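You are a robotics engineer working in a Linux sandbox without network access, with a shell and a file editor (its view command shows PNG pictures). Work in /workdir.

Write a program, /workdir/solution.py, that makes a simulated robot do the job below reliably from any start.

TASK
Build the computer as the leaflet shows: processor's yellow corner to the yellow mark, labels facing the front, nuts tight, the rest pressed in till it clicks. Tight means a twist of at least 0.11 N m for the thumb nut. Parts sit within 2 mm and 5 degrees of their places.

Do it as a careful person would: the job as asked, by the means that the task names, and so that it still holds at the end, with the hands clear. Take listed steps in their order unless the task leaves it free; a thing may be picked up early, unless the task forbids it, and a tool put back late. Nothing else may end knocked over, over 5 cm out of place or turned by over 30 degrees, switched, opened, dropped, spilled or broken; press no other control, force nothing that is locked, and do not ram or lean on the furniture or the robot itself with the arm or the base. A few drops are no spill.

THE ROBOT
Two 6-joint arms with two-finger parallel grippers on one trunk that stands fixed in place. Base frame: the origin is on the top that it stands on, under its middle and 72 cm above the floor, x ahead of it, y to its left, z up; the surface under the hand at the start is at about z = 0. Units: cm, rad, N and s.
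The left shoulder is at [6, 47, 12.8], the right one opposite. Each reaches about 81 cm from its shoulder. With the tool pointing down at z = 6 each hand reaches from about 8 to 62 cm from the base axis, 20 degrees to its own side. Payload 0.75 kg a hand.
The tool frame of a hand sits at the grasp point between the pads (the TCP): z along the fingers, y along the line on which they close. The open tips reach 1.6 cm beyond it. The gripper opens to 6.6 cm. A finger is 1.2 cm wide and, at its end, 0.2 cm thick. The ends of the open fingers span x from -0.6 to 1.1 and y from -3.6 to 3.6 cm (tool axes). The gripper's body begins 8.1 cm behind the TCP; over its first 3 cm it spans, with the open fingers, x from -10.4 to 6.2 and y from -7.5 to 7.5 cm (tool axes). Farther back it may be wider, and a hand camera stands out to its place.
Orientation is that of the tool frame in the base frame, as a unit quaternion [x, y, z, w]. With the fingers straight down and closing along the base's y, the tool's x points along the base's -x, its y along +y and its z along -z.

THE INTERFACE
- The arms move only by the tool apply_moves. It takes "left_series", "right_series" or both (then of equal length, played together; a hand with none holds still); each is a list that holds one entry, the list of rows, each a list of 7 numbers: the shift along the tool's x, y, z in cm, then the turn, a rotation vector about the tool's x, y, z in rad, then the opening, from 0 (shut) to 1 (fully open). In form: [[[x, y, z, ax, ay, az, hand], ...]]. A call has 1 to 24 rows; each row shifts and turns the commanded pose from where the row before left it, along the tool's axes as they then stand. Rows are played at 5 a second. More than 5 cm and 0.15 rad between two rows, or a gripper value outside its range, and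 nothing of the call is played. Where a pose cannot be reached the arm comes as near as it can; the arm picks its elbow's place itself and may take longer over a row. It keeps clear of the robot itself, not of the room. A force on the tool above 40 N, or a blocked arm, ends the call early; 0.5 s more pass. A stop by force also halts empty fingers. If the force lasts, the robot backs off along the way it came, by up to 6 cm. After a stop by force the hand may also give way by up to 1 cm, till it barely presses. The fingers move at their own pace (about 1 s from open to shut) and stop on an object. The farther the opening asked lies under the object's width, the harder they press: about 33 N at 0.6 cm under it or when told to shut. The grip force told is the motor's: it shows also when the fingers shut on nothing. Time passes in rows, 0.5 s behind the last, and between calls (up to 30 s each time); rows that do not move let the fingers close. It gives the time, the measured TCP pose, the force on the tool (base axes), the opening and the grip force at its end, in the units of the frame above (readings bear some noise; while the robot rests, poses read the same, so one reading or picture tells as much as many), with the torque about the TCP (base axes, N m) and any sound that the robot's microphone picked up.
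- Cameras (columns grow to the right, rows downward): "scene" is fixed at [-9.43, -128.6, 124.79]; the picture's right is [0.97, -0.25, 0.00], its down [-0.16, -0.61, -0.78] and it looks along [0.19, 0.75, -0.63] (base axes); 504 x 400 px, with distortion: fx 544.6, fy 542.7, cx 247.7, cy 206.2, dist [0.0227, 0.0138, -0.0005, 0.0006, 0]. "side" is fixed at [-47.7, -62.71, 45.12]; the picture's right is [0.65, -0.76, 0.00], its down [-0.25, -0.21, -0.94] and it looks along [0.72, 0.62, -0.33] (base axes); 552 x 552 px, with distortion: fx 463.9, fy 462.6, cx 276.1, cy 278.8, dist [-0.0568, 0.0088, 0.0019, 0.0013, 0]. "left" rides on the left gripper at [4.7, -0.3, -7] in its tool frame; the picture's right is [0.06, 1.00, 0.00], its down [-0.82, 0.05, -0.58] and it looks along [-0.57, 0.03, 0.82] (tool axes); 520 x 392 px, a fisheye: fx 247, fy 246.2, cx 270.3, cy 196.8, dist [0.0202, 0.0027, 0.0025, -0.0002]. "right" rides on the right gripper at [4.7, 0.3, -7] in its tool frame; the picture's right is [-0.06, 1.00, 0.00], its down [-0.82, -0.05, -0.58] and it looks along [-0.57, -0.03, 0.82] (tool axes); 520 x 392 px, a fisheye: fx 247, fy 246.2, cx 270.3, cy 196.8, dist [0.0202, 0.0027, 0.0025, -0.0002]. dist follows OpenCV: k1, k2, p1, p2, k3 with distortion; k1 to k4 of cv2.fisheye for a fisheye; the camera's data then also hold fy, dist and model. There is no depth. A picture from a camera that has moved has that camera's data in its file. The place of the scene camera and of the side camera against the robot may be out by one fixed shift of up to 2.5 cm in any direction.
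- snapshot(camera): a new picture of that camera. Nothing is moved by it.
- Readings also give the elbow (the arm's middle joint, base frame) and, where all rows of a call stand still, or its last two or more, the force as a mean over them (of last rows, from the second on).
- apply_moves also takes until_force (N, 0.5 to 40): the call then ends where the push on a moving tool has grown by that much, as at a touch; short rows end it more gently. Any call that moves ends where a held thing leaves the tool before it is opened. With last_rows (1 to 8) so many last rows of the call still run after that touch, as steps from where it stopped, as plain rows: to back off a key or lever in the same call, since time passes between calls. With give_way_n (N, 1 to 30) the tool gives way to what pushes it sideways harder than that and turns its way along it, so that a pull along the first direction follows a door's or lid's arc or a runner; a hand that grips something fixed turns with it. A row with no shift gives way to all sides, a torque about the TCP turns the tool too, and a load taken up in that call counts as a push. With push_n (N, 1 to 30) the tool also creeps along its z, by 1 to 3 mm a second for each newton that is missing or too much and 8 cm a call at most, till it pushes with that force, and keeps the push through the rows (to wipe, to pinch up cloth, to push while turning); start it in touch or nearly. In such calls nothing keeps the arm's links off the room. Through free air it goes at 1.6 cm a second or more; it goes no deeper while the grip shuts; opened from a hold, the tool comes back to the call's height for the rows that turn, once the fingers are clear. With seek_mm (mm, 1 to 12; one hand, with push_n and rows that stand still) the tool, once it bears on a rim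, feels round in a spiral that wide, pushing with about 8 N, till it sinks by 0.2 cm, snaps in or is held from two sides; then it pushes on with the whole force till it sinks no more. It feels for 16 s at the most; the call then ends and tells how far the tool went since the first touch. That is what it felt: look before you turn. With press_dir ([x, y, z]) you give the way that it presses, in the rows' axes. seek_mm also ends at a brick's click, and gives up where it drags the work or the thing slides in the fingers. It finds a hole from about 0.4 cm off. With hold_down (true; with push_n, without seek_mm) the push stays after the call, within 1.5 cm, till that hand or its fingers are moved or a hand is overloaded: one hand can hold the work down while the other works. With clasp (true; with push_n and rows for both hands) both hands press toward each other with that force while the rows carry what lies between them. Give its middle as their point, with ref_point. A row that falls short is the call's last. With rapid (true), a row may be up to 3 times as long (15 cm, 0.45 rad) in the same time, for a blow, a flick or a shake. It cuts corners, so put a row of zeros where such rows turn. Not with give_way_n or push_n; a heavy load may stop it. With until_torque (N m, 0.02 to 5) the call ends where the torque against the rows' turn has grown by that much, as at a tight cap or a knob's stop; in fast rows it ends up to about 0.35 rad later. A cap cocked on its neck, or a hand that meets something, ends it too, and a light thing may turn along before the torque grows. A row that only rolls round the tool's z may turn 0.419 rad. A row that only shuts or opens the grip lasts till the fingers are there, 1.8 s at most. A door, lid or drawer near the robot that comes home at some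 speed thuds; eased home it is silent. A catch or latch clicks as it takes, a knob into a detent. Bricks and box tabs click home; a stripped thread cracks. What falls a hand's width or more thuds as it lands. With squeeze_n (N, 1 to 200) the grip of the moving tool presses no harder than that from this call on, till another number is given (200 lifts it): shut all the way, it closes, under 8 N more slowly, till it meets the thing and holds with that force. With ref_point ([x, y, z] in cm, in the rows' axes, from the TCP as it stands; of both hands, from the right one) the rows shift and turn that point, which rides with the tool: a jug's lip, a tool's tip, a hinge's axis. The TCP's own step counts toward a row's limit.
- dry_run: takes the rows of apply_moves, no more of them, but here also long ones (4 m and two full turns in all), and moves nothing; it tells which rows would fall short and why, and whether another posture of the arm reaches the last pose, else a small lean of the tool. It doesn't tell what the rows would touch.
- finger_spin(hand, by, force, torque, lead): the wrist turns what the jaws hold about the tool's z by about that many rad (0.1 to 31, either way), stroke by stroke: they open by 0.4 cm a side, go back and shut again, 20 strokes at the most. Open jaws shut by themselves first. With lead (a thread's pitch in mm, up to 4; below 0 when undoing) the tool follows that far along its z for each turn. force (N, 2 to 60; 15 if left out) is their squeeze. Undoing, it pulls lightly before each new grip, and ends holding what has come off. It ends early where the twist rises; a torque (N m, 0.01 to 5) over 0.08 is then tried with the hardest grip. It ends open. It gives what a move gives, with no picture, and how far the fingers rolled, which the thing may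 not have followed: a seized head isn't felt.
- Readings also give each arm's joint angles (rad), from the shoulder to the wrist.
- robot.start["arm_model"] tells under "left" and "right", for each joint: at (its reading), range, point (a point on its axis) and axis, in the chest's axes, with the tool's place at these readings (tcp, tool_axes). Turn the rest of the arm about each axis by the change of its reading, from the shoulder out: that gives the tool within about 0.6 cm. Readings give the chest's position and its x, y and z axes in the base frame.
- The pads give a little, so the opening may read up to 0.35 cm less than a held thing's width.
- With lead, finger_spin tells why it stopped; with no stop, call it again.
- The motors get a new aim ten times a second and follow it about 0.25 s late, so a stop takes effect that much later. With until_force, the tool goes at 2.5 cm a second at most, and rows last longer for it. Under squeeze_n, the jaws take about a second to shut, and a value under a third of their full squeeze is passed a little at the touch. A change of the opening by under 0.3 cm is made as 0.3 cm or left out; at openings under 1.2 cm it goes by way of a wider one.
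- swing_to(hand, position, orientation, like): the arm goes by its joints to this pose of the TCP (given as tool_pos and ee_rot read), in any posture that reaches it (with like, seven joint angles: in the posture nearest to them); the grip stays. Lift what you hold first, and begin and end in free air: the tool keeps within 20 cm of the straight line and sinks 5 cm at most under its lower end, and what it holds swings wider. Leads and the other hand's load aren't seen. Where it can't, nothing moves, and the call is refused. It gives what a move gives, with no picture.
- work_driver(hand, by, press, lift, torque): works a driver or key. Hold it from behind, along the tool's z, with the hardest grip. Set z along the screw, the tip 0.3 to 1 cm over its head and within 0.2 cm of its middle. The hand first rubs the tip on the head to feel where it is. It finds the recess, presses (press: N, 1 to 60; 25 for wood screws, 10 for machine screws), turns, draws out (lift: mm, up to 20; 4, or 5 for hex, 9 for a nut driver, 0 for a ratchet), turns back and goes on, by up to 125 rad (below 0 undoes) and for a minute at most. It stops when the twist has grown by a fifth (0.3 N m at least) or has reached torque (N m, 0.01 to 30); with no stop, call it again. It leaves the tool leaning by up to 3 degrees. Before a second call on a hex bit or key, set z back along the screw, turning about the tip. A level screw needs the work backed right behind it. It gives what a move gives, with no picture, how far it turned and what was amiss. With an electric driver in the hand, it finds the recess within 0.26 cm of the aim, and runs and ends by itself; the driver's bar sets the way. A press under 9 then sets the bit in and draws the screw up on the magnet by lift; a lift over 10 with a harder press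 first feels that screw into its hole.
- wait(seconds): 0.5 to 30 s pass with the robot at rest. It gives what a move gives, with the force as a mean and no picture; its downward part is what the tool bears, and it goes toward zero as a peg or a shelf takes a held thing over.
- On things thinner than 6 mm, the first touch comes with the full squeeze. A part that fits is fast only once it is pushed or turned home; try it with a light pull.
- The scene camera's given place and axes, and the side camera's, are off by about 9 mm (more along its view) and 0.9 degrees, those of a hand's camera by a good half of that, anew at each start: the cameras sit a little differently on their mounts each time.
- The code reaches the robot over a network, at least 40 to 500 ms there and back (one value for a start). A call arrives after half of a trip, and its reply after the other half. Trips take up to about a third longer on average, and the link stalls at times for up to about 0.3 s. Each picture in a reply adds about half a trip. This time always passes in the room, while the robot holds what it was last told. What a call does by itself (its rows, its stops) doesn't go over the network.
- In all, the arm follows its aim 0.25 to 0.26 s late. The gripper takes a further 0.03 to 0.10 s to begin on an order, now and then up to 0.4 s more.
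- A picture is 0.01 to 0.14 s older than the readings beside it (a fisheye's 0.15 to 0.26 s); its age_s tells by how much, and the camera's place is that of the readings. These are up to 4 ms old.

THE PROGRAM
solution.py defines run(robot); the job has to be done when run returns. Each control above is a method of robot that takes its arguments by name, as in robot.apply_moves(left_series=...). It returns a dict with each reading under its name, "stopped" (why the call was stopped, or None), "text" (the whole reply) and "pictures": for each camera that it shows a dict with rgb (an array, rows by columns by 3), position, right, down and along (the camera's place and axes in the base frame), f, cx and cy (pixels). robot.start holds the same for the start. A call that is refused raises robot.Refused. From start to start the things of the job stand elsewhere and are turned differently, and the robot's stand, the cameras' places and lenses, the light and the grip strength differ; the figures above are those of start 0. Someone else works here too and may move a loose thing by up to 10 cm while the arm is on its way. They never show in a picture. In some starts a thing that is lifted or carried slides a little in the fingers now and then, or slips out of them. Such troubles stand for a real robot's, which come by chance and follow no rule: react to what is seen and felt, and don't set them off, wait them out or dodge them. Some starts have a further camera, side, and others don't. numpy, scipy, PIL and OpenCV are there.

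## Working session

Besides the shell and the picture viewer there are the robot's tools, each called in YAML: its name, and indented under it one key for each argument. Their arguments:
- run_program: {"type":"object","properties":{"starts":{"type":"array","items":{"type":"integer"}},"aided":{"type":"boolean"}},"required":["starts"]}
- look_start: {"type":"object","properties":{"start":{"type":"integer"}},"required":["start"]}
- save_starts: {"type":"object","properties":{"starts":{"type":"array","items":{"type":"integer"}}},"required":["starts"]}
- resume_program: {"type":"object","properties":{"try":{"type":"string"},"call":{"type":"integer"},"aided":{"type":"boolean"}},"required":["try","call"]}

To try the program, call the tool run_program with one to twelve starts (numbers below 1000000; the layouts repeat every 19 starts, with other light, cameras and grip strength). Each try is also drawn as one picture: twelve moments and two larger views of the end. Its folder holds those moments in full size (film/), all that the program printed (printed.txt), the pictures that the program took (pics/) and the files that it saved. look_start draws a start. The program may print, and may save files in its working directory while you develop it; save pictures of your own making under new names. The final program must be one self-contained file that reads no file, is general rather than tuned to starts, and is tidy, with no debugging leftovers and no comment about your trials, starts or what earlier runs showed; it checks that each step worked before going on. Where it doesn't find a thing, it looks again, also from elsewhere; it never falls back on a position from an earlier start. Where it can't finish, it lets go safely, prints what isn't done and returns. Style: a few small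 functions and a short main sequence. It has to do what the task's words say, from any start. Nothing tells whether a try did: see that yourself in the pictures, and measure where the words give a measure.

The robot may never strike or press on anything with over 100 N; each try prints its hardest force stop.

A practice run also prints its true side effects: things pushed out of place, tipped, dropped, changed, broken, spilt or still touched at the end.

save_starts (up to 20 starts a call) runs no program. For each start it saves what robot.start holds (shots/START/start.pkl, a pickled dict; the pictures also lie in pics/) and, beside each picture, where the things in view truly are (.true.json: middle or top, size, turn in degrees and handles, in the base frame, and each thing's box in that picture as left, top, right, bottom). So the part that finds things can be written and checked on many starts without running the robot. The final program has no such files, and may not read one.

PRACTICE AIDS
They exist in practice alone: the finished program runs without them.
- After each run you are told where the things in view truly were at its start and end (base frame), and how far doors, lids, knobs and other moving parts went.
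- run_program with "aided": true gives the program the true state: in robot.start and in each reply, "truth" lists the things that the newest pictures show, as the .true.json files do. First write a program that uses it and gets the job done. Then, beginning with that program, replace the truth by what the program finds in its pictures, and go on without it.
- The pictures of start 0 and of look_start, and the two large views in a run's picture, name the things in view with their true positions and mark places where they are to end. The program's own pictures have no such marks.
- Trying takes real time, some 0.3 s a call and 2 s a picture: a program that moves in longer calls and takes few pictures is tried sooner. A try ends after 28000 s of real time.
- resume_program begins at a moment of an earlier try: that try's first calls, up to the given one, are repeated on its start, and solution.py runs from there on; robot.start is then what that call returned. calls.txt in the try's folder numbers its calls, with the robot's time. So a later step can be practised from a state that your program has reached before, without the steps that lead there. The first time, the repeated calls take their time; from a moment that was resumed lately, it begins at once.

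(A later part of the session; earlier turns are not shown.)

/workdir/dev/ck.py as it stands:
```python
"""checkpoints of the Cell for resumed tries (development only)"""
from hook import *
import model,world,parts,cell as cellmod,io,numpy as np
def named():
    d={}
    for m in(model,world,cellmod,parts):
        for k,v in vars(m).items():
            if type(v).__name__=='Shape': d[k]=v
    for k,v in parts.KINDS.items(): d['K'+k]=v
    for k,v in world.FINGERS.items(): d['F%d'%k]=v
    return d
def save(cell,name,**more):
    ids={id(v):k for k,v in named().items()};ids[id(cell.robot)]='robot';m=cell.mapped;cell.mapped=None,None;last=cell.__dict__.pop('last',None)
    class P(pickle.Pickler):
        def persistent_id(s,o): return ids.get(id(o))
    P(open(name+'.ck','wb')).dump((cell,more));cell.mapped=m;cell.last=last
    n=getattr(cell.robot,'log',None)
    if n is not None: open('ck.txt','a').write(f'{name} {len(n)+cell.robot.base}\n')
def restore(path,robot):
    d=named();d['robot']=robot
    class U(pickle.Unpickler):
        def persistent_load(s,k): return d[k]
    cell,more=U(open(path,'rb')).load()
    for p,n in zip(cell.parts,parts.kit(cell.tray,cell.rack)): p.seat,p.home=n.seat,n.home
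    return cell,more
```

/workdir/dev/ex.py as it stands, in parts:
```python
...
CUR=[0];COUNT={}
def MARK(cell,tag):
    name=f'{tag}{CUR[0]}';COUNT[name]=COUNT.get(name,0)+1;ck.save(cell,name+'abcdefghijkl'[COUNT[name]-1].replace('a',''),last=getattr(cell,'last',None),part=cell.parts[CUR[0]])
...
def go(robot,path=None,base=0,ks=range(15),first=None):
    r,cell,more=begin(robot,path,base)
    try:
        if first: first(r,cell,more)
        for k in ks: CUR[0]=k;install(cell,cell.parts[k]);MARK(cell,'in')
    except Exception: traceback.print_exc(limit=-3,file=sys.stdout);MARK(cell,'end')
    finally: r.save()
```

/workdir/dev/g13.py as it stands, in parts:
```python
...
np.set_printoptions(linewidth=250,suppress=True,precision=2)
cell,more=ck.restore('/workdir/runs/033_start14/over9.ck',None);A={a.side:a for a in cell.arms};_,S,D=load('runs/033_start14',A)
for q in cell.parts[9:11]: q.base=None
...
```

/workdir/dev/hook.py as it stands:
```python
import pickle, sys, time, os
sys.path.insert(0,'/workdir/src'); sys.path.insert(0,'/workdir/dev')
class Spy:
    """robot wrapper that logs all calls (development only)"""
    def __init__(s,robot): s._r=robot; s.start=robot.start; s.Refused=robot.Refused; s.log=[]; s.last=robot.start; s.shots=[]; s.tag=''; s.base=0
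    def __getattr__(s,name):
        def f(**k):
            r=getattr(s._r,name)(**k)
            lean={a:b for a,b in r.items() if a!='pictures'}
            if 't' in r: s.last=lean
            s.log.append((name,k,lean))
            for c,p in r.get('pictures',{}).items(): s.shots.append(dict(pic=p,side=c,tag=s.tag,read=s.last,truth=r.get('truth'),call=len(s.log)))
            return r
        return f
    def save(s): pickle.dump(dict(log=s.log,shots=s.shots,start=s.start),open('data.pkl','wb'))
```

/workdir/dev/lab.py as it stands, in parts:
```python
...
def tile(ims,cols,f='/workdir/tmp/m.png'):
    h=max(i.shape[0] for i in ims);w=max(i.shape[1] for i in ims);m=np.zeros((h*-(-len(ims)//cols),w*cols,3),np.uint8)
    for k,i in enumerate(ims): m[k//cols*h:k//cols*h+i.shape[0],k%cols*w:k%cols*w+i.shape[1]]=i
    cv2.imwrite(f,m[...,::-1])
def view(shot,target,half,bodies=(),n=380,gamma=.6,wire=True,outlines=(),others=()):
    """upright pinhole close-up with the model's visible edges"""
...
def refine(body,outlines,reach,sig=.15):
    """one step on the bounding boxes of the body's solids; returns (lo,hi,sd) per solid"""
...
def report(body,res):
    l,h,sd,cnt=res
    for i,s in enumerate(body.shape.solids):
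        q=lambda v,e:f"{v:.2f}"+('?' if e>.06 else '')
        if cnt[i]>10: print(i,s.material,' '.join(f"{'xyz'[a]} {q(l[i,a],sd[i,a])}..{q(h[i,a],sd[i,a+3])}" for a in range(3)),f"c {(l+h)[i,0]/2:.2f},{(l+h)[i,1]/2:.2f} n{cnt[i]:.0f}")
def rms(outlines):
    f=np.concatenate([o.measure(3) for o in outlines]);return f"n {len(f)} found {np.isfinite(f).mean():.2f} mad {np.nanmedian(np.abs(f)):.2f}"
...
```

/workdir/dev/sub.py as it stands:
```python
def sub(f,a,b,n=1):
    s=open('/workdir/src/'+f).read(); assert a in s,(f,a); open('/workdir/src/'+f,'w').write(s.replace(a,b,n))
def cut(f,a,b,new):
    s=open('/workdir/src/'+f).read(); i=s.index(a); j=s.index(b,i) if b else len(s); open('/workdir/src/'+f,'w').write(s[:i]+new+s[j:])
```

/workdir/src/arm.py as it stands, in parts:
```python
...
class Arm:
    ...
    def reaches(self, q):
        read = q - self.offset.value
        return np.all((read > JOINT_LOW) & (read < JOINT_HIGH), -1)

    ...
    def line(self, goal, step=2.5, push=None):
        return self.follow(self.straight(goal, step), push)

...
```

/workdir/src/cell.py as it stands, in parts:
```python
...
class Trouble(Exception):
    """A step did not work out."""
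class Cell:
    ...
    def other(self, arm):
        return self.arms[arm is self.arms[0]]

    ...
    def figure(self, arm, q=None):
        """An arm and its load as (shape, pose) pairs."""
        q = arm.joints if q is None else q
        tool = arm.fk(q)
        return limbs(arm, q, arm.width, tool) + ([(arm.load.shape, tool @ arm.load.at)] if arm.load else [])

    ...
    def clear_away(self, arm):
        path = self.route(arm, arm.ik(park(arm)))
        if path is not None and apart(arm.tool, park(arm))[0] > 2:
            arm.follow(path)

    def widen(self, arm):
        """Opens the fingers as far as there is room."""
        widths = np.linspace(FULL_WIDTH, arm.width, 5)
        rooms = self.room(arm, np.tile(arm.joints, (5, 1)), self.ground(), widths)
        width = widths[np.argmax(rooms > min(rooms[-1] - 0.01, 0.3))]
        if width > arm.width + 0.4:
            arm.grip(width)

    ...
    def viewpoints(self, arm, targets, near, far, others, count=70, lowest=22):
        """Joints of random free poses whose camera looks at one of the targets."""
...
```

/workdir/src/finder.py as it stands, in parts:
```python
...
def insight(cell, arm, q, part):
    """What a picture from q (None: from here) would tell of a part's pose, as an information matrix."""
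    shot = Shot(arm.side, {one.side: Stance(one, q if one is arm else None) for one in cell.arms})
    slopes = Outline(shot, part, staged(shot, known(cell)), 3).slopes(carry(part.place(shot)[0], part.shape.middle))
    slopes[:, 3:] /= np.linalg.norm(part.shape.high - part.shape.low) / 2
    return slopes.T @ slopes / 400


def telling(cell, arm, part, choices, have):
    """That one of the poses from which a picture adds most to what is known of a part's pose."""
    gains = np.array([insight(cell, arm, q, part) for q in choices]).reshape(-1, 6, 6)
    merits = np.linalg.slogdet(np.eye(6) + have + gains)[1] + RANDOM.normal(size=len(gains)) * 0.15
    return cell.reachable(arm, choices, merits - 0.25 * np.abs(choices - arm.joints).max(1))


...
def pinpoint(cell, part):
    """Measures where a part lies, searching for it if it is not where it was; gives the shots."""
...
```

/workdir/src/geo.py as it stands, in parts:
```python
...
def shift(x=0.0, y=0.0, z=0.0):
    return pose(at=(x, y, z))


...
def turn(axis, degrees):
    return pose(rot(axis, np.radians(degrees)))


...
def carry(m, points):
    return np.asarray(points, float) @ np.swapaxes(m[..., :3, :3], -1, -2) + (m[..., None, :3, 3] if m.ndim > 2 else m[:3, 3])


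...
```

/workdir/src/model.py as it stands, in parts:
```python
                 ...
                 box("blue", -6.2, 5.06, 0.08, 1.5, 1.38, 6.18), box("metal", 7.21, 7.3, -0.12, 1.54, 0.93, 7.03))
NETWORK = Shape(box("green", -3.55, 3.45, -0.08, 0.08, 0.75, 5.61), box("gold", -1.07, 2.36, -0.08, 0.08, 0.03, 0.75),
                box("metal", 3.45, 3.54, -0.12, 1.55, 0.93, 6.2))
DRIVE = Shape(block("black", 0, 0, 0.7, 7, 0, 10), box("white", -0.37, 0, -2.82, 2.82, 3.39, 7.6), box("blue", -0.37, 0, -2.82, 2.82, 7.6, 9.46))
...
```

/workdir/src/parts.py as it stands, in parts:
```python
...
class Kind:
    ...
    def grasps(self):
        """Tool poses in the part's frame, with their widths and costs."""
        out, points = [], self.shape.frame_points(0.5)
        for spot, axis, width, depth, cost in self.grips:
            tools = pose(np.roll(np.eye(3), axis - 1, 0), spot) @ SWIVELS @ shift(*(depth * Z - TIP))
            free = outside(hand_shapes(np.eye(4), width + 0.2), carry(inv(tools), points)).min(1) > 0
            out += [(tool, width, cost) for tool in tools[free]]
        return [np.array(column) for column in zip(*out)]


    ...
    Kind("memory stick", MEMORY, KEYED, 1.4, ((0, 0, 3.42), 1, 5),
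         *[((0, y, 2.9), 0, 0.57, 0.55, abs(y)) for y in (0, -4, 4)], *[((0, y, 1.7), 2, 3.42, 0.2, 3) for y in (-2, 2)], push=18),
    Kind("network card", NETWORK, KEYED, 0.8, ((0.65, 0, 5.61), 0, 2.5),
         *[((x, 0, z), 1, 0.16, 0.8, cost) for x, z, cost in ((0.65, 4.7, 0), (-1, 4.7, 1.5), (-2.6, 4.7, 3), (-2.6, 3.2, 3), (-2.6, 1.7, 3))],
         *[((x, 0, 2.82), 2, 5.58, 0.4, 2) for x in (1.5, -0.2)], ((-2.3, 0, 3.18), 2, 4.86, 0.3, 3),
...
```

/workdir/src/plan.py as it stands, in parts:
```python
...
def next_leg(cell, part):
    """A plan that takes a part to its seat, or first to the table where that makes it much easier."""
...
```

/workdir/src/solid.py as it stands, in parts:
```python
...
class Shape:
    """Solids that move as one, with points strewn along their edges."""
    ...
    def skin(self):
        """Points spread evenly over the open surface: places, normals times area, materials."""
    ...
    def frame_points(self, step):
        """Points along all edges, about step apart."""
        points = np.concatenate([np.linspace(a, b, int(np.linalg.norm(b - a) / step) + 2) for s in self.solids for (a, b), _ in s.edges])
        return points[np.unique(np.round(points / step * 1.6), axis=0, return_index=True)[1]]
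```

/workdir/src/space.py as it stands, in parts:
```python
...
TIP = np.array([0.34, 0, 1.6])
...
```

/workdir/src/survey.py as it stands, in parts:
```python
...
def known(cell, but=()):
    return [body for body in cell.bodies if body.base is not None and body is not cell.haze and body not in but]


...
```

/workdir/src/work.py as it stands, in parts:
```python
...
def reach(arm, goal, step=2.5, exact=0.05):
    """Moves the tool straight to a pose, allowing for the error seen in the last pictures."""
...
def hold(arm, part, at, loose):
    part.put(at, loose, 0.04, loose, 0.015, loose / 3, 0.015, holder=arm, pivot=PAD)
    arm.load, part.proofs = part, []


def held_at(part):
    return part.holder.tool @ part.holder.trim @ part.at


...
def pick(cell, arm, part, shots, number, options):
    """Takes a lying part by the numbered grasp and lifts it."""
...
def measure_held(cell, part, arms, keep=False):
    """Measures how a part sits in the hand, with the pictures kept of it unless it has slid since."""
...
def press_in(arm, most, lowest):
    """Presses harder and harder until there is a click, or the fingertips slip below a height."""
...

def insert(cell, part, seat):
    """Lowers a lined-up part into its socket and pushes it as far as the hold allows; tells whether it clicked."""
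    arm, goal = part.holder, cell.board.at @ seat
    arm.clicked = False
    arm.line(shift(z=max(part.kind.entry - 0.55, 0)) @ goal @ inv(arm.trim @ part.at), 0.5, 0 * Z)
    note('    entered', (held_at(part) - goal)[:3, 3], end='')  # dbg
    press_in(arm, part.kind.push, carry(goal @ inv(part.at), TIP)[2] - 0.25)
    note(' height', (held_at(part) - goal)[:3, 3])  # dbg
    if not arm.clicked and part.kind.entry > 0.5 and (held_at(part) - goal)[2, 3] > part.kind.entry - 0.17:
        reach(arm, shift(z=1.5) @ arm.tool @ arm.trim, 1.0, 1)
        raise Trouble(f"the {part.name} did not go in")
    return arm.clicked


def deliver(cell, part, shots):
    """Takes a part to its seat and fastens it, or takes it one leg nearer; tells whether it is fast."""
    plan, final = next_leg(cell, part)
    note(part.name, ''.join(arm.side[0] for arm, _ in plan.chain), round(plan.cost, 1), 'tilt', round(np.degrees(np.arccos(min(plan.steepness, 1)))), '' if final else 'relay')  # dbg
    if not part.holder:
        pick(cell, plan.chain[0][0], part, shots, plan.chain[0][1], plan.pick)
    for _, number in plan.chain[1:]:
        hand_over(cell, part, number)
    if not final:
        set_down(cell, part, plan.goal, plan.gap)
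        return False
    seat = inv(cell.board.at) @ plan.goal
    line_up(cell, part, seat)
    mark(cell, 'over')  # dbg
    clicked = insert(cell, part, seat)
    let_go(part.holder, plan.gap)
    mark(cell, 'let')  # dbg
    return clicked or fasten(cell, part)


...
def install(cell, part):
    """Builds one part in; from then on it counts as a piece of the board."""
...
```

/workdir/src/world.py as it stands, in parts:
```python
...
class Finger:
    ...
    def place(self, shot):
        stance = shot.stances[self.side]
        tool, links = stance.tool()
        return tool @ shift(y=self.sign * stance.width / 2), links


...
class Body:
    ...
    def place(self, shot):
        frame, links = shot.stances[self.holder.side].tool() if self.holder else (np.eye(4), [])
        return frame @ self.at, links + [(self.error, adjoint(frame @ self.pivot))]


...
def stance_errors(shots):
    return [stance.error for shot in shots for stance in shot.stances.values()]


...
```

```bash
cd /workdir/dev; sed -n 1,18p ../src/solid.py; sed -n 49,115p ../src/solid.py; sed -n 1,10p ../src/vision.py; sed -n 29,154p ../src/vision.py
```

```text
from geo import *
from scipy.spatial import ConvexHull


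# ---------------------------------------------------------------- shapes, made of convex solids

# the looks of each material: its colour in the usual light, and the spread of its brightness and of its tint (log units)
MATERIALS = dict(
    unknown=[(110, 105, 100, 0.9, 0.35)], table=[(165, 126, 68, 0.15, 0.035), (115, 86, 46, 0.3, 0.05)],
    pink=[(178, 125, 132, 0.2, 0.035), (105, 71, 74, 0.3, 0.035)], board=[(46, 90, 56, 0.25, 0.09)], green=[(50, 108, 60, 0.3, 0.09)],
    black=[(38, 35, 31, 0.33, 0.05), (49, 35, 36, 0.22, 0.06), (70, 71, 69, 0.33, 0.035)], grey=[(160, 158, 150, 0.33, 0.035)],
    metal=[(97, 95, 90, 0.45, 0.04), (100, 88, 76, 0.55, 0.13)], white=[(226, 220, 203, 0.2, 0.035), (150, 142, 128, 0.4, 0.04)],
    red=[(108, 22, 19, 0.3, 0.14)], blue=[(52, 78, 125, 0.35, 0.15)], orange=[(175, 95, 45, 0.33, 0.1)],
    blades=[(150, 78, 35, 0.4, 0.11), (30, 24, 20, 0.35, 0.09)], gold=[(147, 112, 38, 0.28, 0.08)], yellow=[(225, 185, 43, 0.2, 0.12)],
    backdrop=[(110, 105, 100, 0.9, 0.35), (226, 220, 203, 0.2, 0.035)], chrome=[(97, 95, 90, 0.45, 0.04), (100, 88, 76, 0.55, 0.13), (50, 85, 58, 0.3, 0.1)])
INDEX = {name: i for i, name in enumerate(MATERIALS)}


class Shape:
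    """Solids that move as one, with points strewn along their edges."""

    def __init__(self, *solids):
        self.solids = solids
        self.materials = np.array([INDEX[s.material] for s in solids])
        self.corners = np.concatenate([s.points for s in solids])
        self.centres = np.array([s.points.mean(0) for s in solids])
        self.radii = np.array([np.linalg.norm(s.points - s.points.mean(0), axis=1).max() for s in solids])
        most = max(len(s.planes) for s in solids)
        self.planes = np.array([np.resize(s.planes, (most, 4)) for s in solids])
        self.low, self.high = self.corners.min(0), self.corners.max(0)
        self.middle = (self.low + self.high) / 2

    def depth(self, points):
        """How far the points lie outside each solid (at least); below 0 inside."""
        return (np.tensordot(points, self.planes[..., :3], (-1, -1)) + self.planes[..., 3]).max(-1)

    def cast(self, origin, rays):
        """Distance along unit rays to the first solid, and its number."""
        toward = self.centres - origin
        square = (toward ** 2).sum(1) - self.radii ** 2
        ray, solid = np.nonzero(rays @ toward.T > np.where(square > 0, np.sqrt(np.abs(square)), -np.inf))
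        slope = (self.planes[solid, :, :3] @ rays[ray, :, None])[..., 0] + 1e-12
        far = -(self.planes[..., :3] @ origin + self.planes[..., 3])[solid] / slope
        enter, leave = np.where(slope < 0, far, 0).max(1), np.where(slope > 0, far, np.inf).min(1)
        hit = np.flatnonzero((enter < leave) & (enter > 0))
        hit = hit[np.argsort(-enter[hit])]
        distance, number = np.full(len(rays), np.inf), np.zeros(len(rays), int)
        distance[ray[hit]], number[ray[hit]] = enter[hit], solid[hit]
        return distance, number

    def marks(self):
        """Points along the edges: place, direction, both face normals, solid number and a rank for thinning."""
        rows, random = [np.zeros((0, 14))], np.random.default_rng(0)
        for number, solid in enumerate(self.solids):
            for (a, b), normals in solid.edges if solid.material not in ("unknown", "backdrop") else ():
                length = np.linalg.norm(b - a)
                count = int(min(length / 0.12 + 1, 150))
                rows.append(np.c_[a + np.outer(np.arange(0.5, count) / count, b - a),
                                  np.tile([*unit(b - a), *normals.ravel(), number], (count, 1)),
                                  (np.arange(count) * 0.618 + random.random()) % 1 * count / length])
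        return np.concatenate(rows)

    def skin(self):
        """Points spread evenly over the open surface: places, normals times area, materials."""
        hulls = [ConvexHull(solid.points) for solid in self.solids]
        corners = np.concatenate([hull.points[hull.simplices] for hull in hulls])
        normals = np.concatenate([hull.equations[:, :3] for hull in hulls])
        materials = np.repeat(self.materials, [len(hull.simplices) for hull in hulls])
        areas = np.linalg.norm(np.cross(corners[:, 1] - corners[:, 0], corners[:, 2] - corners[:, 0]), axis=1) / 2
        weights = areas / np.sqrt(np.bincount(materials, areas)[materials])
        count = 420
        face = np.searchsorted(np.cumsum(weights) / weights.sum(), np.arange(0.5, count) / count)
        mix = np.outer(np.arange(count), (0.7549, 0.5698)) % 1
        mix = np.where(mix.sum(1, keepdims=True) > 1, 1 - mix, mix)
        points = (np.c_[mix, 1 - mix.sum(1)][..., None] * corners[face]).sum(1)
        free = self.depth(points + np.multiply.outer((0.004, 0.3, 0.7, 1.1), normals[face])).min((0, 2)) > 0
        share = areas[face] / weights[face] * weights.sum() / count
        return points[free], (normals[face] * share[:, None])[free], materials[face][free]

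    def hull_points(self):
        return self.frame_points(np.clip((self.high - self.low).max() / 8, 0.5, 1.2))

from solid import *


# ---------------------------------------------------------------- pictures

def tone(rgb):
    """Log brightness and two tints."""
    return np.log(np.asarray(rgb, np.float32) + 15) @ np.float32([[1 / 3, 1, -0.5], [1 / 3, -1, -0.5], [1 / 3, 0, 1]])


class Stance:
    """An arm at the moment of a picture, with the small error that its calibration leaves."""

    def __init__(self, arm, q=None):
        self.arm, self.error = arm, Guess(0.06, 0.003)
        self.read, self.width = (arm.read, arm.width) if q is None else (q - arm.offset.value, 6.6)

    def tool(self):
        """The tool's pose, and how each guess moves it."""
        tool, points, axes = self.arm.frames(self.read + self.arm.offset.value)
        links = [(self.arm.offset, np.r_[np.cross(points, axes).T, axes.T]),
                 (self.arm.footing, np.eye(6)), (self.error, adjoint(tool))]
        return tool @ from_twist(self.error.value), links


class Shot:
    """A picture from a hand's camera, taken or only thought of."""

    def __init__(self, side, stances):
        self.side, self.stances, self.lens = side, stances, stances[side].arm.lens

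    def expose(self, picture):
        """Takes in the picture, with the table's colour as the white balance."""
        arm, sample = self.stances[self.side].arm, picture["rgb"][::6, ::6].reshape(-1, 3)
        for tolerance in (0.25, 0.12):
            table = np.linalg.norm((tone(sample * arm.gain) - TONES[INDEX["table"], 0])[:, 1:], axis=1) < tolerance
            if table.mean() > 0.1:
                arm.gain = np.sqrt(arm.gain * LOOKS[INDEX["table"], 0, :3] / np.median(sample[table], 0)).astype(np.float32)
        self.rgb, self.glare = picture["rgb"] * arm.gain, picture["rgb"].min(-1) > 240
        return self

    def camera(self):
        arm = self.stances[self.side].arm
        tool, links = self.stances[self.side].tool()
        camera = tool @ arm.mount @ from_twist(arm.mount_error.value)
        return camera, links + [(arm.mount_error, adjoint(camera))]


def trace(placed, origin, rays):
    """Distance to, and material of, what the rays meet first among (shape, pose) pairs."""
    distance, material = np.full(len(rays), np.inf), np.full(len(rays), INDEX["backdrop"])
    for shape, at in placed:
        far, solid = shape.cast((origin - at[:3, 3]) @ at[:3, :3], rays @ at[:3, :3])
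        nearer = far < distance
        distance[nearer], material[nearer] = far[nearer], shape.materials[solid[nearer]]
    return distance, material


# ---------------------------------------------------------------- fitting shapes to their outlines in pictures

class Outline:
    """The points of a body's edges that a shot should show as a change of material."""

    def __init__(self, shot, body, placed, spacing):
        self.shot, self.body = shot, body
        shape, camera, at = body.shape, shot.camera()[0], body.place(shot)[0]
        marks, eye = shape.marks, (camera[:3, 3] - at[:3, 3]) @ at[:3, :3]
        sight = marks[:, :3] - eye
        pixel = np.linalg.norm(sight, axis=1) / shot.lens.focus
        keep = (sight * marks[:, 6:9]).sum(1) * (sight * marks[:, 9:12]).sum(1) < 0
        keep &= marks[:, 13] * spacing * pixel < np.linalg.norm(np.cross(unit(sight), marks[:, 3:6]), axis=1)
        marks = marks[keep]
        self.marks = marks[shot.lens.inside(shot.lens.project(carry(inv(camera) @ at, marks[:, :3])))]
        points, across = self.in_camera()
        far = np.linalg.norm(points, axis=1)
        rays = unit(unit(points) + np.array([-1.6, -0.05, 1.6])[:, None, None] * across / shot.lens.focus)
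        distance, material = (a.reshape(3, -1) for a in trace(placed, camera[:3, 3], rays.reshape(-1, 3) @ camera[:3, :3].T))
        own = shape.materials[self.marks[:, 12].astype(int)]
        keep = (distance[1] > far - 0.12) & (distance[2] > far - 0.3) & (material[0] == own) & CONTRAST[own, material[2]]
        self.marks, self.inner, self.outer = self.marks[keep], own[keep], material[2, keep]

    def in_camera(self):
        """The points, and the directions that lead out of the solid across the line of sight."""
        m = inv(self.shot.camera()[0]) @ self.body.place(self.shot)[0]
        points = carry(m, self.marks[:, :3])
        across = unit(np.cross(points, self.marks[:, 3:6] @ m[:3, :3].T))
        centres = carry(m, self.body.shape.centres[self.marks[:, 12].astype(int)])
        return points, across * -np.sign((across * centres).sum(1, keepdims=True))

    def slopes(self, about=0):
        """By how many pixels a twist of the body moves each point across its edge."""
        (points, across), camera = self.in_camera(), self.shot.camera()[0]
        push = across @ camera[:3, :3].T * self.shot.lens.focus / np.linalg.norm(points, axis=1, keepdims=True)
        return np.c_[push, np.cross(carry(camera, points) - about, push)]

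    def measure(self, reach):
        """Pixels from each point to its edge in the picture (nan: none)."""
        points, across = self.in_camera()
        steps = np.arange(-reach - 2, reach + 3)
        pixels = self.shot.lens.project(unit(points)[:, None] + across[:, None] * steps[:, None] / self.shot.lens.focus)
        rgb = cv2.remap(self.shot.rgb, pixels, None, cv2.INTER_LINEAR, borderMode=cv2.BORDER_REPLICATE)
        slope = np.linalg.norm(rgb[:, 2:] - rgb[:, :-2], axis=-1)
        tones = tone(rgb)
        inner, outer = misfit(tones, self.inner[:, None]), misfit(tones, self.outer[:, None])
        before, here, after = slope[:, :-2], slope[:, 1:-1], slope[:, 2:]
        turn_over = (inner - outer)[:, 4:] - (inner - outer)[:, :-4]
        merit = np.log(here + 1) - 0.35 * (inner[:, :-4] + outer[:, 4:]) - 1.5 * (steps[2:-2] / reach) ** 2
        merit[(here < before) | (here < after) | (here < 14) | (turn_over < 1.5) | (inner[:, :-4] + outer[:, 4:] > 5)] = -np.inf
        best = np.arange(len(points)), merit.argmax(1)
        found = steps[2:-2][best[1]] + 0.5 * (after - before)[best] / ((2 * here - before - after)[best] + 1e-6)
        self.found = np.where(np.isfinite(merit[best]), found, np.nan)
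        return self.found


def solve(outlines, guesses, reach):
    """One robust Gauss-Newton step of the guesses."""
    slots = {guess: slice(6 * i, 6 * i + 6) for i, guess in enumerate(guesses)}
    prior = np.concatenate([guess.spread for guess in guesses]) ** -2.0
    values, step, terms = np.concatenate([guess.value for guess in guesses]), np.zeros(len(prior)), []
    for outline in outlines:
        found, slopes = outline.measure(reach), outline.slopes()
        chain = np.zeros((6, len(prior)))
        for sign, (_, links) in ((1, outline.body.place(outline.shot)), (-1, outline.shot.camera())):
            for guess, twists in links:
                if guess in slots:
                    chain[:, slots[guess]] += sign * twists
        terms.append((found[np.isfinite(found)], slopes[np.isfinite(found)], chain))
    for scale in np.array([0.5, 0.35, 0.25, 0.2]) * reach:
        normal, pull = np.diag(prior), -prior * values
        for found, slopes, chain in terms:
            weight = 1 / (1 + ((found - slopes @ (chain @ step)) / scale) ** 2) ** 2 / (1 + scale ** 2)
            normal += chain.T @ (slopes.T * weight @ slopes) @ chain
            pull += chain.T @ (slopes.T @ (weight * found))
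        step = np.linalg.solve(normal, pull)
    for guess in guesses:
        guess.value = guess.value + step[slots[guess]]
```

```bash
cd /workdir/dev; cat > e.py <<'EOF'
from sub import *
sub('model.py','''                box("metal", 3.45, 3.54, -0.12, 1.55, 0.93, 6.2))''','''                box("metal", 3.45, 3.54, -0.15, 1.52, 0.93, 6.2), box("metal", 1.37, 3.45, 0.08, 1.42, 2.9, 4.5),
                box("black", -1.45, 0.2, 0.08, 0.23, 1.7, 3.2))''')
sub('parts.py','''        out, points = [], self.shape.frame_points(0.5)''','''        out, points = [], np.r_[self.shape.frame_points(0.5), self.shape.skin[0]]''')
sub('parts.py','((0.65, 4.7, 0), (-1, 4.7, 1.5)','((0.3, 4.7, 0), (-1, 4.7, 1.5)')
sub('parts.py','push=18)','push=12)')
cut('work.py','def insert(','def deliver(','''def insert(cell, part, seat):
    """Lowers a lined-up part into its socket and pushes it as far as the hold allows; tells whether it clicked."""
    arm, goal = part.holder, cell.board.at @ seat
    arm.clicked = False
    arm.line(shift(z=max(part.kind.entry - 0.55, 0)) @ goal @ inv(arm.trim @ part.at), 0.5, 0 * Z)
    note('    entered', (held_at(part) - goal)[:3, 3], end='')  # dbg
    press_in(arm, part.kind.push, carry(goal @ inv(part.at), TIP)[2] - 0.25)
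    note(' height', (held_at(part) - goal)[:3, 3])  # dbg
    if not arm.clicked and part.kind.entry > 0.5 and (held_at(part) - goal)[2, 3] > part.kind.entry - 0.17:
        reach(arm, shift(z=1.5) @ arm.tool @ arm.trim, 1.0, 1)
        raise Trouble(f"the {part.name} did not go in")
    return arm.clicked


''')
EOF
python e.py; cat > ../solution.py <<'EOF'
import sys; sys.path.insert(0,'/workdir/dev')
from ex import *
def first(r,cell,more):
    for k in (11,12,13):
        CUR[0]=k;p=cell.parts[k];r.tag=''
        shots=pinpoint(cell,p);plan,final=next_leg(cell,p);print(p.name,plan.cost,plan.steepness,len(plan.chain))
        pick(cell,plan.chain[0][0],p,shots,plan.chain[0][1],plan.pick);arm=p.holder;o=cell.other(arm)
        r.tag='orbit%d'%k
        for yaw in(0,90,180,270):
            q=arm.ik(shift(22,0,10)@turn(2,yaw+30)@inv(p.at))
            if not arm.reaches(q): continue
            cell.clear_away(o);cell.go(arm,q);cell.widen(o)
            c=carry(held_at(p),p.shape.middle);ch=cell.viewpoints(o,c[None],12,18,cell.figure(arm),60,0);have=0
            for _ in range(2):
                cell.go(o,telling(cell,o,p,ch,have));have=have+5*insight(cell,o,None,p);measure_held(cell,p,cell.arms,True)
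        r.tag='';MARK(cell,'orbit');cell.clear_away(o)
        try: install(cell,p)
        except Trouble as t: print(t)
        MARK(cell,'in')
def run(robot): go(robot,ks=[14],first=first)
EOF
```

```text
(no output)
```

run_program:
  starts: [14]

```text
start 14: the program ran to its end; ended at 338 s after 136 calls; force stops 0; side effects: pc network is still touched; picture: runs/036_start14/film.png
truly, at the start (base frame, cm): processor middle [23.1, -21.8, 1.5], turned -1.0 degrees; heat sink middle [53.3, -38.7, 1.7], turned 47.0 degrees; thumb nut middle [28.7, -17.2, 1.5], turned 155.0 degrees; thumb nut middle [29.3, -22.3, 2.6], turned -81.0 degrees; thumb nut middle [29.8, -25.8, 2.6], turned -81.0 degrees; thumb nut middle [30.4, -29.2, 2.6], turned -81.0 degrees; cooling fan middle [25.5, -36.6, 1.4], turned -22.0 degrees; memory stick middle [30.1, 35.5, 2.3], turned 25.0 degrees; memory stick middle [32.0, 31.4, 2.3], turned 25.0 degrees; graphics card middle [25.9, 44.7, 4.1], turned -65.0 degrees; network card middle [28.5, 40.5, 3.7], turned -65.0 degrees; disk drive middle [34.9, -32.6, 5.6], turned -81.0 degrees; disk drive middle [39.5, -31.8, 5.6], turned -81.0 degrees; coin cell middle [23.8, -26.5, 1.5], turned -81.0 degrees; beeper middle [16.3, -2.4, 0.6], turned 178.0 degrees; mainboard frame middle [33.8, 4.0, 2.5], turned -90.0 degrees
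truly, at the end (base frame, cm): processor middle [23.1, -21.8, 1.5], turned -1.0 degrees; heat sink middle [53.3, -38.7, 1.7], turned 47.0 degrees; thumb nut middle [28.7, -17.2, 1.5], turned 155.0 degrees; thumb nut middle [29.3, -22.3, 2.6], turned -81.0 degrees; thumb nut middle [29.8, -25.8, 2.6], turned -81.0 degrees; thumb nut middle [30.4, -29.2, 2.6], turned -81.0 degrees; cooling fan middle [25.5, -36.6, 1.4], turned -22.0 degrees; memory stick middle [30.1, 35.5, 2.3], turned 25.0 degrees; memory stick middle [32.0, 31.4, 2.3], turned 25.0 degrees; graphics card middle [25.9, 44.7, 4.1], turned -65.0 degrees; network card middle [22.8, 0.4, 12.8], turned -150.0 degrees; disk drive middle [34.9, -32.6, 5.6], turned -81.0 degrees; disk drive middle [39.5, -31.8, 5.6], turned -81.0 degrees; coin cell middle [23.8, -26.5, 1.5], turned -81.0 degrees; beeper middle [16.3, -2.4, 0.6], turned 178.0 degrees; mainboard frame middle [33.8, 4.0, 2.5], turned -90.0 degrees
[]
network card 0.006807294579254711 0.9999991976869814 1
    carrier rack 41 0.83
    held 58 82 [ 0.27 -0.    3.82] [ 0.12 -0.03  0.13]
    held 133 198 [ 0.28 -0.01  4.07] [ 0.11 -3.08  0.02]
    held 136 204 [ 0.27 -0.01  4.08] [ 0.11 -3.18  0.01]
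    held 179 281 [ 0.23 -0.01  4.09] [ 0.02 -3.31  0.05]
    held 141 264 [ 0.2  -0.01  4.1 ] [-0.06 -3.38  0.11]
Traceback (most recent call last):
  File "solution.py", line 15, in first
    cell.go(o,telling(cell,o,p,ch,have));have=have+5*insight(cell,o,None,p);measure_held(cell,p,cell.arms,True)
              ~~~~~~~^^^^^^^^^^^^^^^^^^
  File "/workdir/src/finder.py", line 117, in telling
    return cell.reachable(arm, choices, merits - 0.25 * np.abs(choices - arm.joints).max(1))
           ~~~~~~~~~~~~~~^^^^^^^^^^^^^^^^^^^^^^^^^^^^^^^^^^^^^^^^^^^^^^^^^^^^^^^^^^^^^^^^^^^
  File "/workdir/src/cell.py", line 144, in reachable
    raise Trouble(f"no place for the {arm.side} hand to go")
cell.Trouble: no place for the right hand to go
```

```bash
cd /workdir/dev; cat > g14.py <<'EOF'
# python g14.py run/ck : refine a held part's shape on its proofs
from lab import *
import lab
from work import *
import ck
np.set_printoptions(linewidth=250,suppress=True,precision=2)
cell,more=ck.restore('/workdir/runs/'+sys.argv[1]+'.ck',None);p=[q for q in cell.parts if q.holder][0];shots=p.proofs[1:]
F=cell.fingers[p.holder]
hold(p.holder,p,p.at,.3)
for r in(6,5,4,3,3,2,2):
    o=fit(shots,known(cell),[p]+F,[p.error]+stance_errors(shots),(r,))
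    if not os.environ.get('FIX'): res=lab.refine(p,o,r)
if not os.environ.get('FIX'): report(p,res)
print(rms([x for x in o if x.body is p]))
ss=[s for s in shots if s.side!=p.holder.side][:7]+shots[:1]
tile([view(s,carry(p.place(s)[0],p.shape.middle),float(sys.argv[2]),[p],380,outlines=[x for x in o if x.body is p]) for s in ss],4)
EOF
cat ../runs/036_start14/ck.txt; python g14.py 036_start14/end11 5
```

```text
survey 86
end11 136
0 green x -3.55..3.57? y -0.12..0.08 z 0.78..5.56 c 0.01,-0.02 n402
1 gold x -1.10?..2.28? y -0.11..0.05? z 0.05..0.73 c 0.59,-0.03 n81
2 metal x 3.44..3.54? y -0.20..1.57? z 0.91?..6.32 c 3.49,0.68 n76
3 metal x 1.32?..3.45? y 0.13?..1.43? z 2.78..4.39? c 2.38,0.78 n27
4 black x -1.56..0.20 y -0.00?..0.39 z 1.42..3.21 c -0.68,0.19 n120
n 839 found 0.85 mad 0.17
```

View /workdir/tmp/m.png

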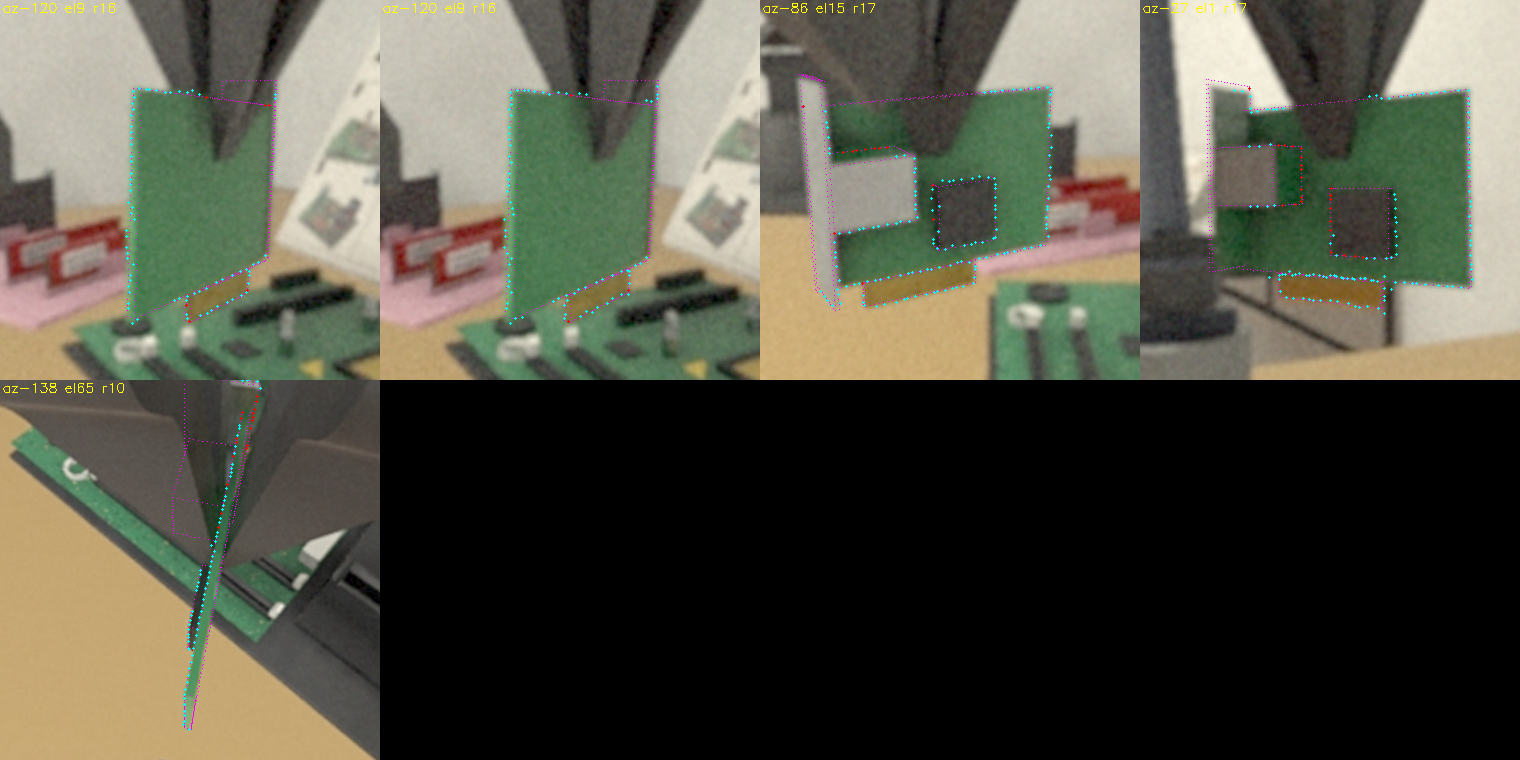

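```bash
cd /workdir/dev; cat > e.py <<'EOF'
from sub import *
cut('model.py','NETWORK = ','DRIVE = ','''NETWORK = Shape(box("green", -3.55, 3.45, -0.08, 0.08, 0.76, 5.58), box("gold", -1.07, 2.33, -0.08, 0.08, 0.03, 0.76),
                box("metal", 3.45, 3.54, -0.15, 1.53, 0.93, 6.22), box("metal", 1.35, 3.45, 0.08, 1.43, 2.8, 4.4),
                box("black", -1.5, 0.25, 0.08, 0.25, 1.45, 3.2))
''')
EOF
python e.py; cat > ../solution.py <<'EOF'
import sys; sys.path.insert(0,'/workdir/dev')
from ex import *
def first(r,cell,more):
    CUR[0]=11;install(cell,cell.parts[11])
    for k in (12,13):
        CUR[0]=k;p=cell.parts[k];r.tag=''
        shots=pinpoint(cell,p);plan,final=next_leg(cell,p);print(p.name,plan.cost,plan.steepness,len(plan.chain))
        pick(cell,plan.chain[0][0],p,shots,plan.chain[0][1],plan.pick);arm=p.holder;o=cell.other(arm)
        r.tag='orbit%d'%k
        for yaw in(0,90,180,270):
            q=arm.ik(shift(24,0,10)@turn(2,yaw+30)@inv(p.at))
            if not arm.reaches(q): continue
            try:
              cell.clear_away(o);cell.go(arm,q);cell.widen(o)
              c=carry(held_at(p),p.shape.middle);ch=cell.viewpoints(o,c[None],14,22,cell.figure(arm),60,0);have=0
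              for _ in range(2):
                cell.go(o,telling(cell,o,p,ch,have));have=have+5*insight(cell,o,None,p);measure_held(cell,p,cell.arms,True)
            except Trouble as t: print(t)
        r.tag='';MARK(cell,'orbit');cell.clear_away(o)
        try: install(cell,p)
        except Trouble as t: print(t)
        MARK(cell,'in')
def run(robot): go(robot,'036_start14/survey',86,ks=[14],first=first)
EOF
```

```text
(no output)
```

resume_program:
  try: "036_start14"
  call: 86

```text
start 14: the program ran to its end; ended at 874 s after 319 calls; force stops 0; side effects: none; picture: runs/037_start14/film.png
truly, at the start (base frame, cm): processor middle [23.1, -21.8, 1.5], turned -1.0 degrees; heat sink middle [53.3, -38.7, 1.7], turned 47.0 degrees; thumb nut middle [28.7, -17.2, 1.5], turned 155.0 degrees; thumb nut middle [29.3, -22.3, 2.6], turned -81.0 degrees; thumb nut middle [29.8, -25.8, 2.6], turned -81.0 degrees; thumb nut middle [30.4, -29.2, 2.6], turned -81.0 degrees; cooling fan middle [25.5, -36.6, 1.4], turned -22.0 degrees; memory stick middle [30.1, 35.5, 2.3], turned 25.0 degrees; memory stick middle [32.0, 31.4, 2.3], turned 25.0 degrees; graphics card middle [25.9, 44.7, 4.1], turned -65.0 degrees; network card middle [28.5, 40.5, 3.7], turned -65.0 degrees; disk drive middle [34.9, -32.6, 5.6], turned -81.0 degrees; disk drive middle [39.5, -31.8, 5.6], turned -81.0 degrees; coin cell middle [23.8, -26.5, 1.5], turned -81.0 degrees; beeper middle [16.3, -2.4, 0.6], turned 178.0 degrees; mainboard frame middle [33.8, 4.0, 2.5], turned -90.0 degrees
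truly, at the end (base frame, cm): processor middle [23.1, -21.7, 1.5], turned -1.0 degrees; heat sink middle [53.3, -38.7, 1.7], turned 47.0 degrees; thumb nut middle [28.6, -17.3, 1.5], turned -116.0 degrees; thumb nut middle [29.2, -22.3, 2.6], turned -81.0 degrees; thumb nut middle [29.8, -25.8, 2.6], turned -81.0 degrees; thumb nut middle [30.3, -29.2, 2.6], turned -81.0 degrees; cooling fan middle [25.4, -36.6, 1.4], turned -22.0 degrees; memory stick middle [30.1, 35.6, 2.3], turned 25.0 degrees; memory stick middle [32.0, 31.5, 2.3], turned 25.0 degrees; graphics card middle [35.8, 14.4, 5.9], turned -90.0 degrees; network card middle [39.6, 18.3, 5.5], turned -89.0 degrees; disk drive middle [29.8, -7.0, 6.6], turned -90.0 degrees; disk drive middle [37.8, -7.0, 6.6], turned -90.0 degrees; coin cell middle [23.7, -26.5, 1.5], turned -81.0 degrees; beeper middle [16.3, -2.4, 0.6], turned 178.0 degrees; mainboard frame middle [33.8, 4.0, 2.5], turned -90.0 degrees
replay off [array([-0., -0.,  0.,  0., -0.,  0.]), array([ 0.,  0., -0., -0.,  0.,  0.])]
network card l 0.0 tilt 0 
    carrier rack 41 0.88
    held 56 95 [ 0.34 -0.01  3.96] [ 0.11 -0.58  0.09]
    held 148 264 [ 0.39 -0.    4.17] [ 0.4  -3.43  0.17]
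    held 133 264 [ 0.37 -0.    4.17] [ 0.28 -3.35  0.31]
  lined 2 [ 0.01  0.03 -0.02] [ 0.2 -0.  -0.7]
    entered [ 0.04 -0.01  0.21]    6N 0.19      12N 0.11 CLICK  height [ 0.02 -0.02  0.11]
graphics card 0.18532871860274033 0.9999992030267312 1
    carrier rack 35 0.86
    held 202 223 [0.54 0.72 3.96] [ 0.15  0.17 -0.26]
    held 383 479 [0.57 0.72 3.96] [ 0.05  0.37 -0.25]
    held 313 429 [0.58 0.7  3.96] [-0.34  0.43 -0.23]
    held 339 492 [0.55 0.7  3.97] [-0.25  0.32 -0.21]
    held 395 490 [0.5  0.7  3.98] [-0.19  0.17 -0.19]
    held 367 408 [0.51 0.7  3.98] [-0.36  0.23 -0.17]
    held 306 350 [0.5  0.7  3.99] [-0.23  0.22 -0.12]
    held 312 411 [0.53 0.73 3.97] [0.64 0.13 0.  ]
graphics card l 0.0 tilt 0 
  lined 3 [-0.02  0.05  0.01] [0.1 0.  0. ]
    entered [-0.04  0.12  0.16]    6N 0.08      12N 0.05      18N -0.04 CLICK  height [-0.01  0.08 -0.03]
drive 0.004107319658169472 0.9999991781613826 1
    carrier tray 57 0.88
    held 92 101 [0.01 0.08 7.87] [1.25 0.16 0.04]
    held 156 208 [ 0.01 -0.02  8.  ] [0.12 0.16 0.17]
    held 139 199 [ 0.02 -0.03  8.04] [0.38 0.07 0.16]
    held 154 202 [ 0.02 -0.03  8.06] [ 0.35 -0.05  0.18]
    held 106 146 [ 0.02 -0.03  8.06] [ 0.37 -0.08  0.17]
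    held 290 366 [ 0.02 -0.04  8.1 ] [ 0.47 -0.15  0.21]
    held 194 244 [ 0.02 -0.05  8.13] [ 0.47 -0.21  0.28]
    held 283 330 [ 0.02 -0.08  8.15] [ 0.54 -0.19  0.17]
    held 174 247 [ 0.01 -0.12  8.2 ] [ 0.56 -0.23 -0.03]
    held 133 145 [ 0.04 -0.01  8.05] [ 0.68 -0.64  0.34]
drive r 0.0 tilt 0 
  lined 3 [ 0.05 -0.02  0.07] [ 0.2 -0.  -0.1]
    entered [-0.07  0.06  2.14]    6N 0.80      12N 0.80      18N 0.77      24N 0.65 CLICK  height [0.32 0.45 0.67]
drive r 0.0 tilt 0 
    carrier tray 79 0.92
    held 96 101 [0.01 0.03 7.62] [ 1.6  -0.29  0.36]
  lined 1 [-0.02 -0.   -0.04] [0.  0.1 0.1]
    entered [-0.05  0.06  2.26]    6N 0.76      12N 0.76      18N 0.72      24N 0.64 CLICK  height [0.11 0.25 0.64]
```

```bash
cd /workdir/dev; python g14.py 037_start14/orbit12 8; cp ../tmp/m.png ../tmp/m1.png; python g14.py 037_start14/orbit13 6.5; python -c "
import cv2,numpy as np
a=cv2.imread('/workdir/tmp/m1.png');b=cv2.imread('/workdir/tmp/m.png');m=np.r_[a,b];cv2.imwrite('/workdir/tmp/m.png',cv2.resize(m,None,fx=.85,fy=.85,interpolation=cv2.INTER_AREA))"
```

```text
0 black x -7.33..7.33 y -0.09..0.07 z 0.81..6.41 c -0.00,-0.01 n751
1 gold x -3.09..5.41 y -0.09..0.05 z 0.04..0.76 c 1.16,-0.02 n244
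2 blue x -5.87..5.04 y -0.06?..1.51 z 1.33..6.17 c -0.41,0.72 n710
3 metal x 7.22..7.27 y -0.20..1.50 z 0.90..7.07 c 7.25,0.65 n165
n 2106 found 0.89 mad 0.17
0 black x -0.33..0.34 y -3.47..3.46 z 0.04..9.98 c 0.00,-0.00 n1266
1 white x -0.38..-0.00? y -2.83..2.83 z 3.39..7.62 c -0.19,-0.00 n181
2 blue x -0.39..0.00? y -2.83..2.84 z 7.61..9.44 c -0.19,0.00 n99
n 1691 found 0.92 mad 0.15
```

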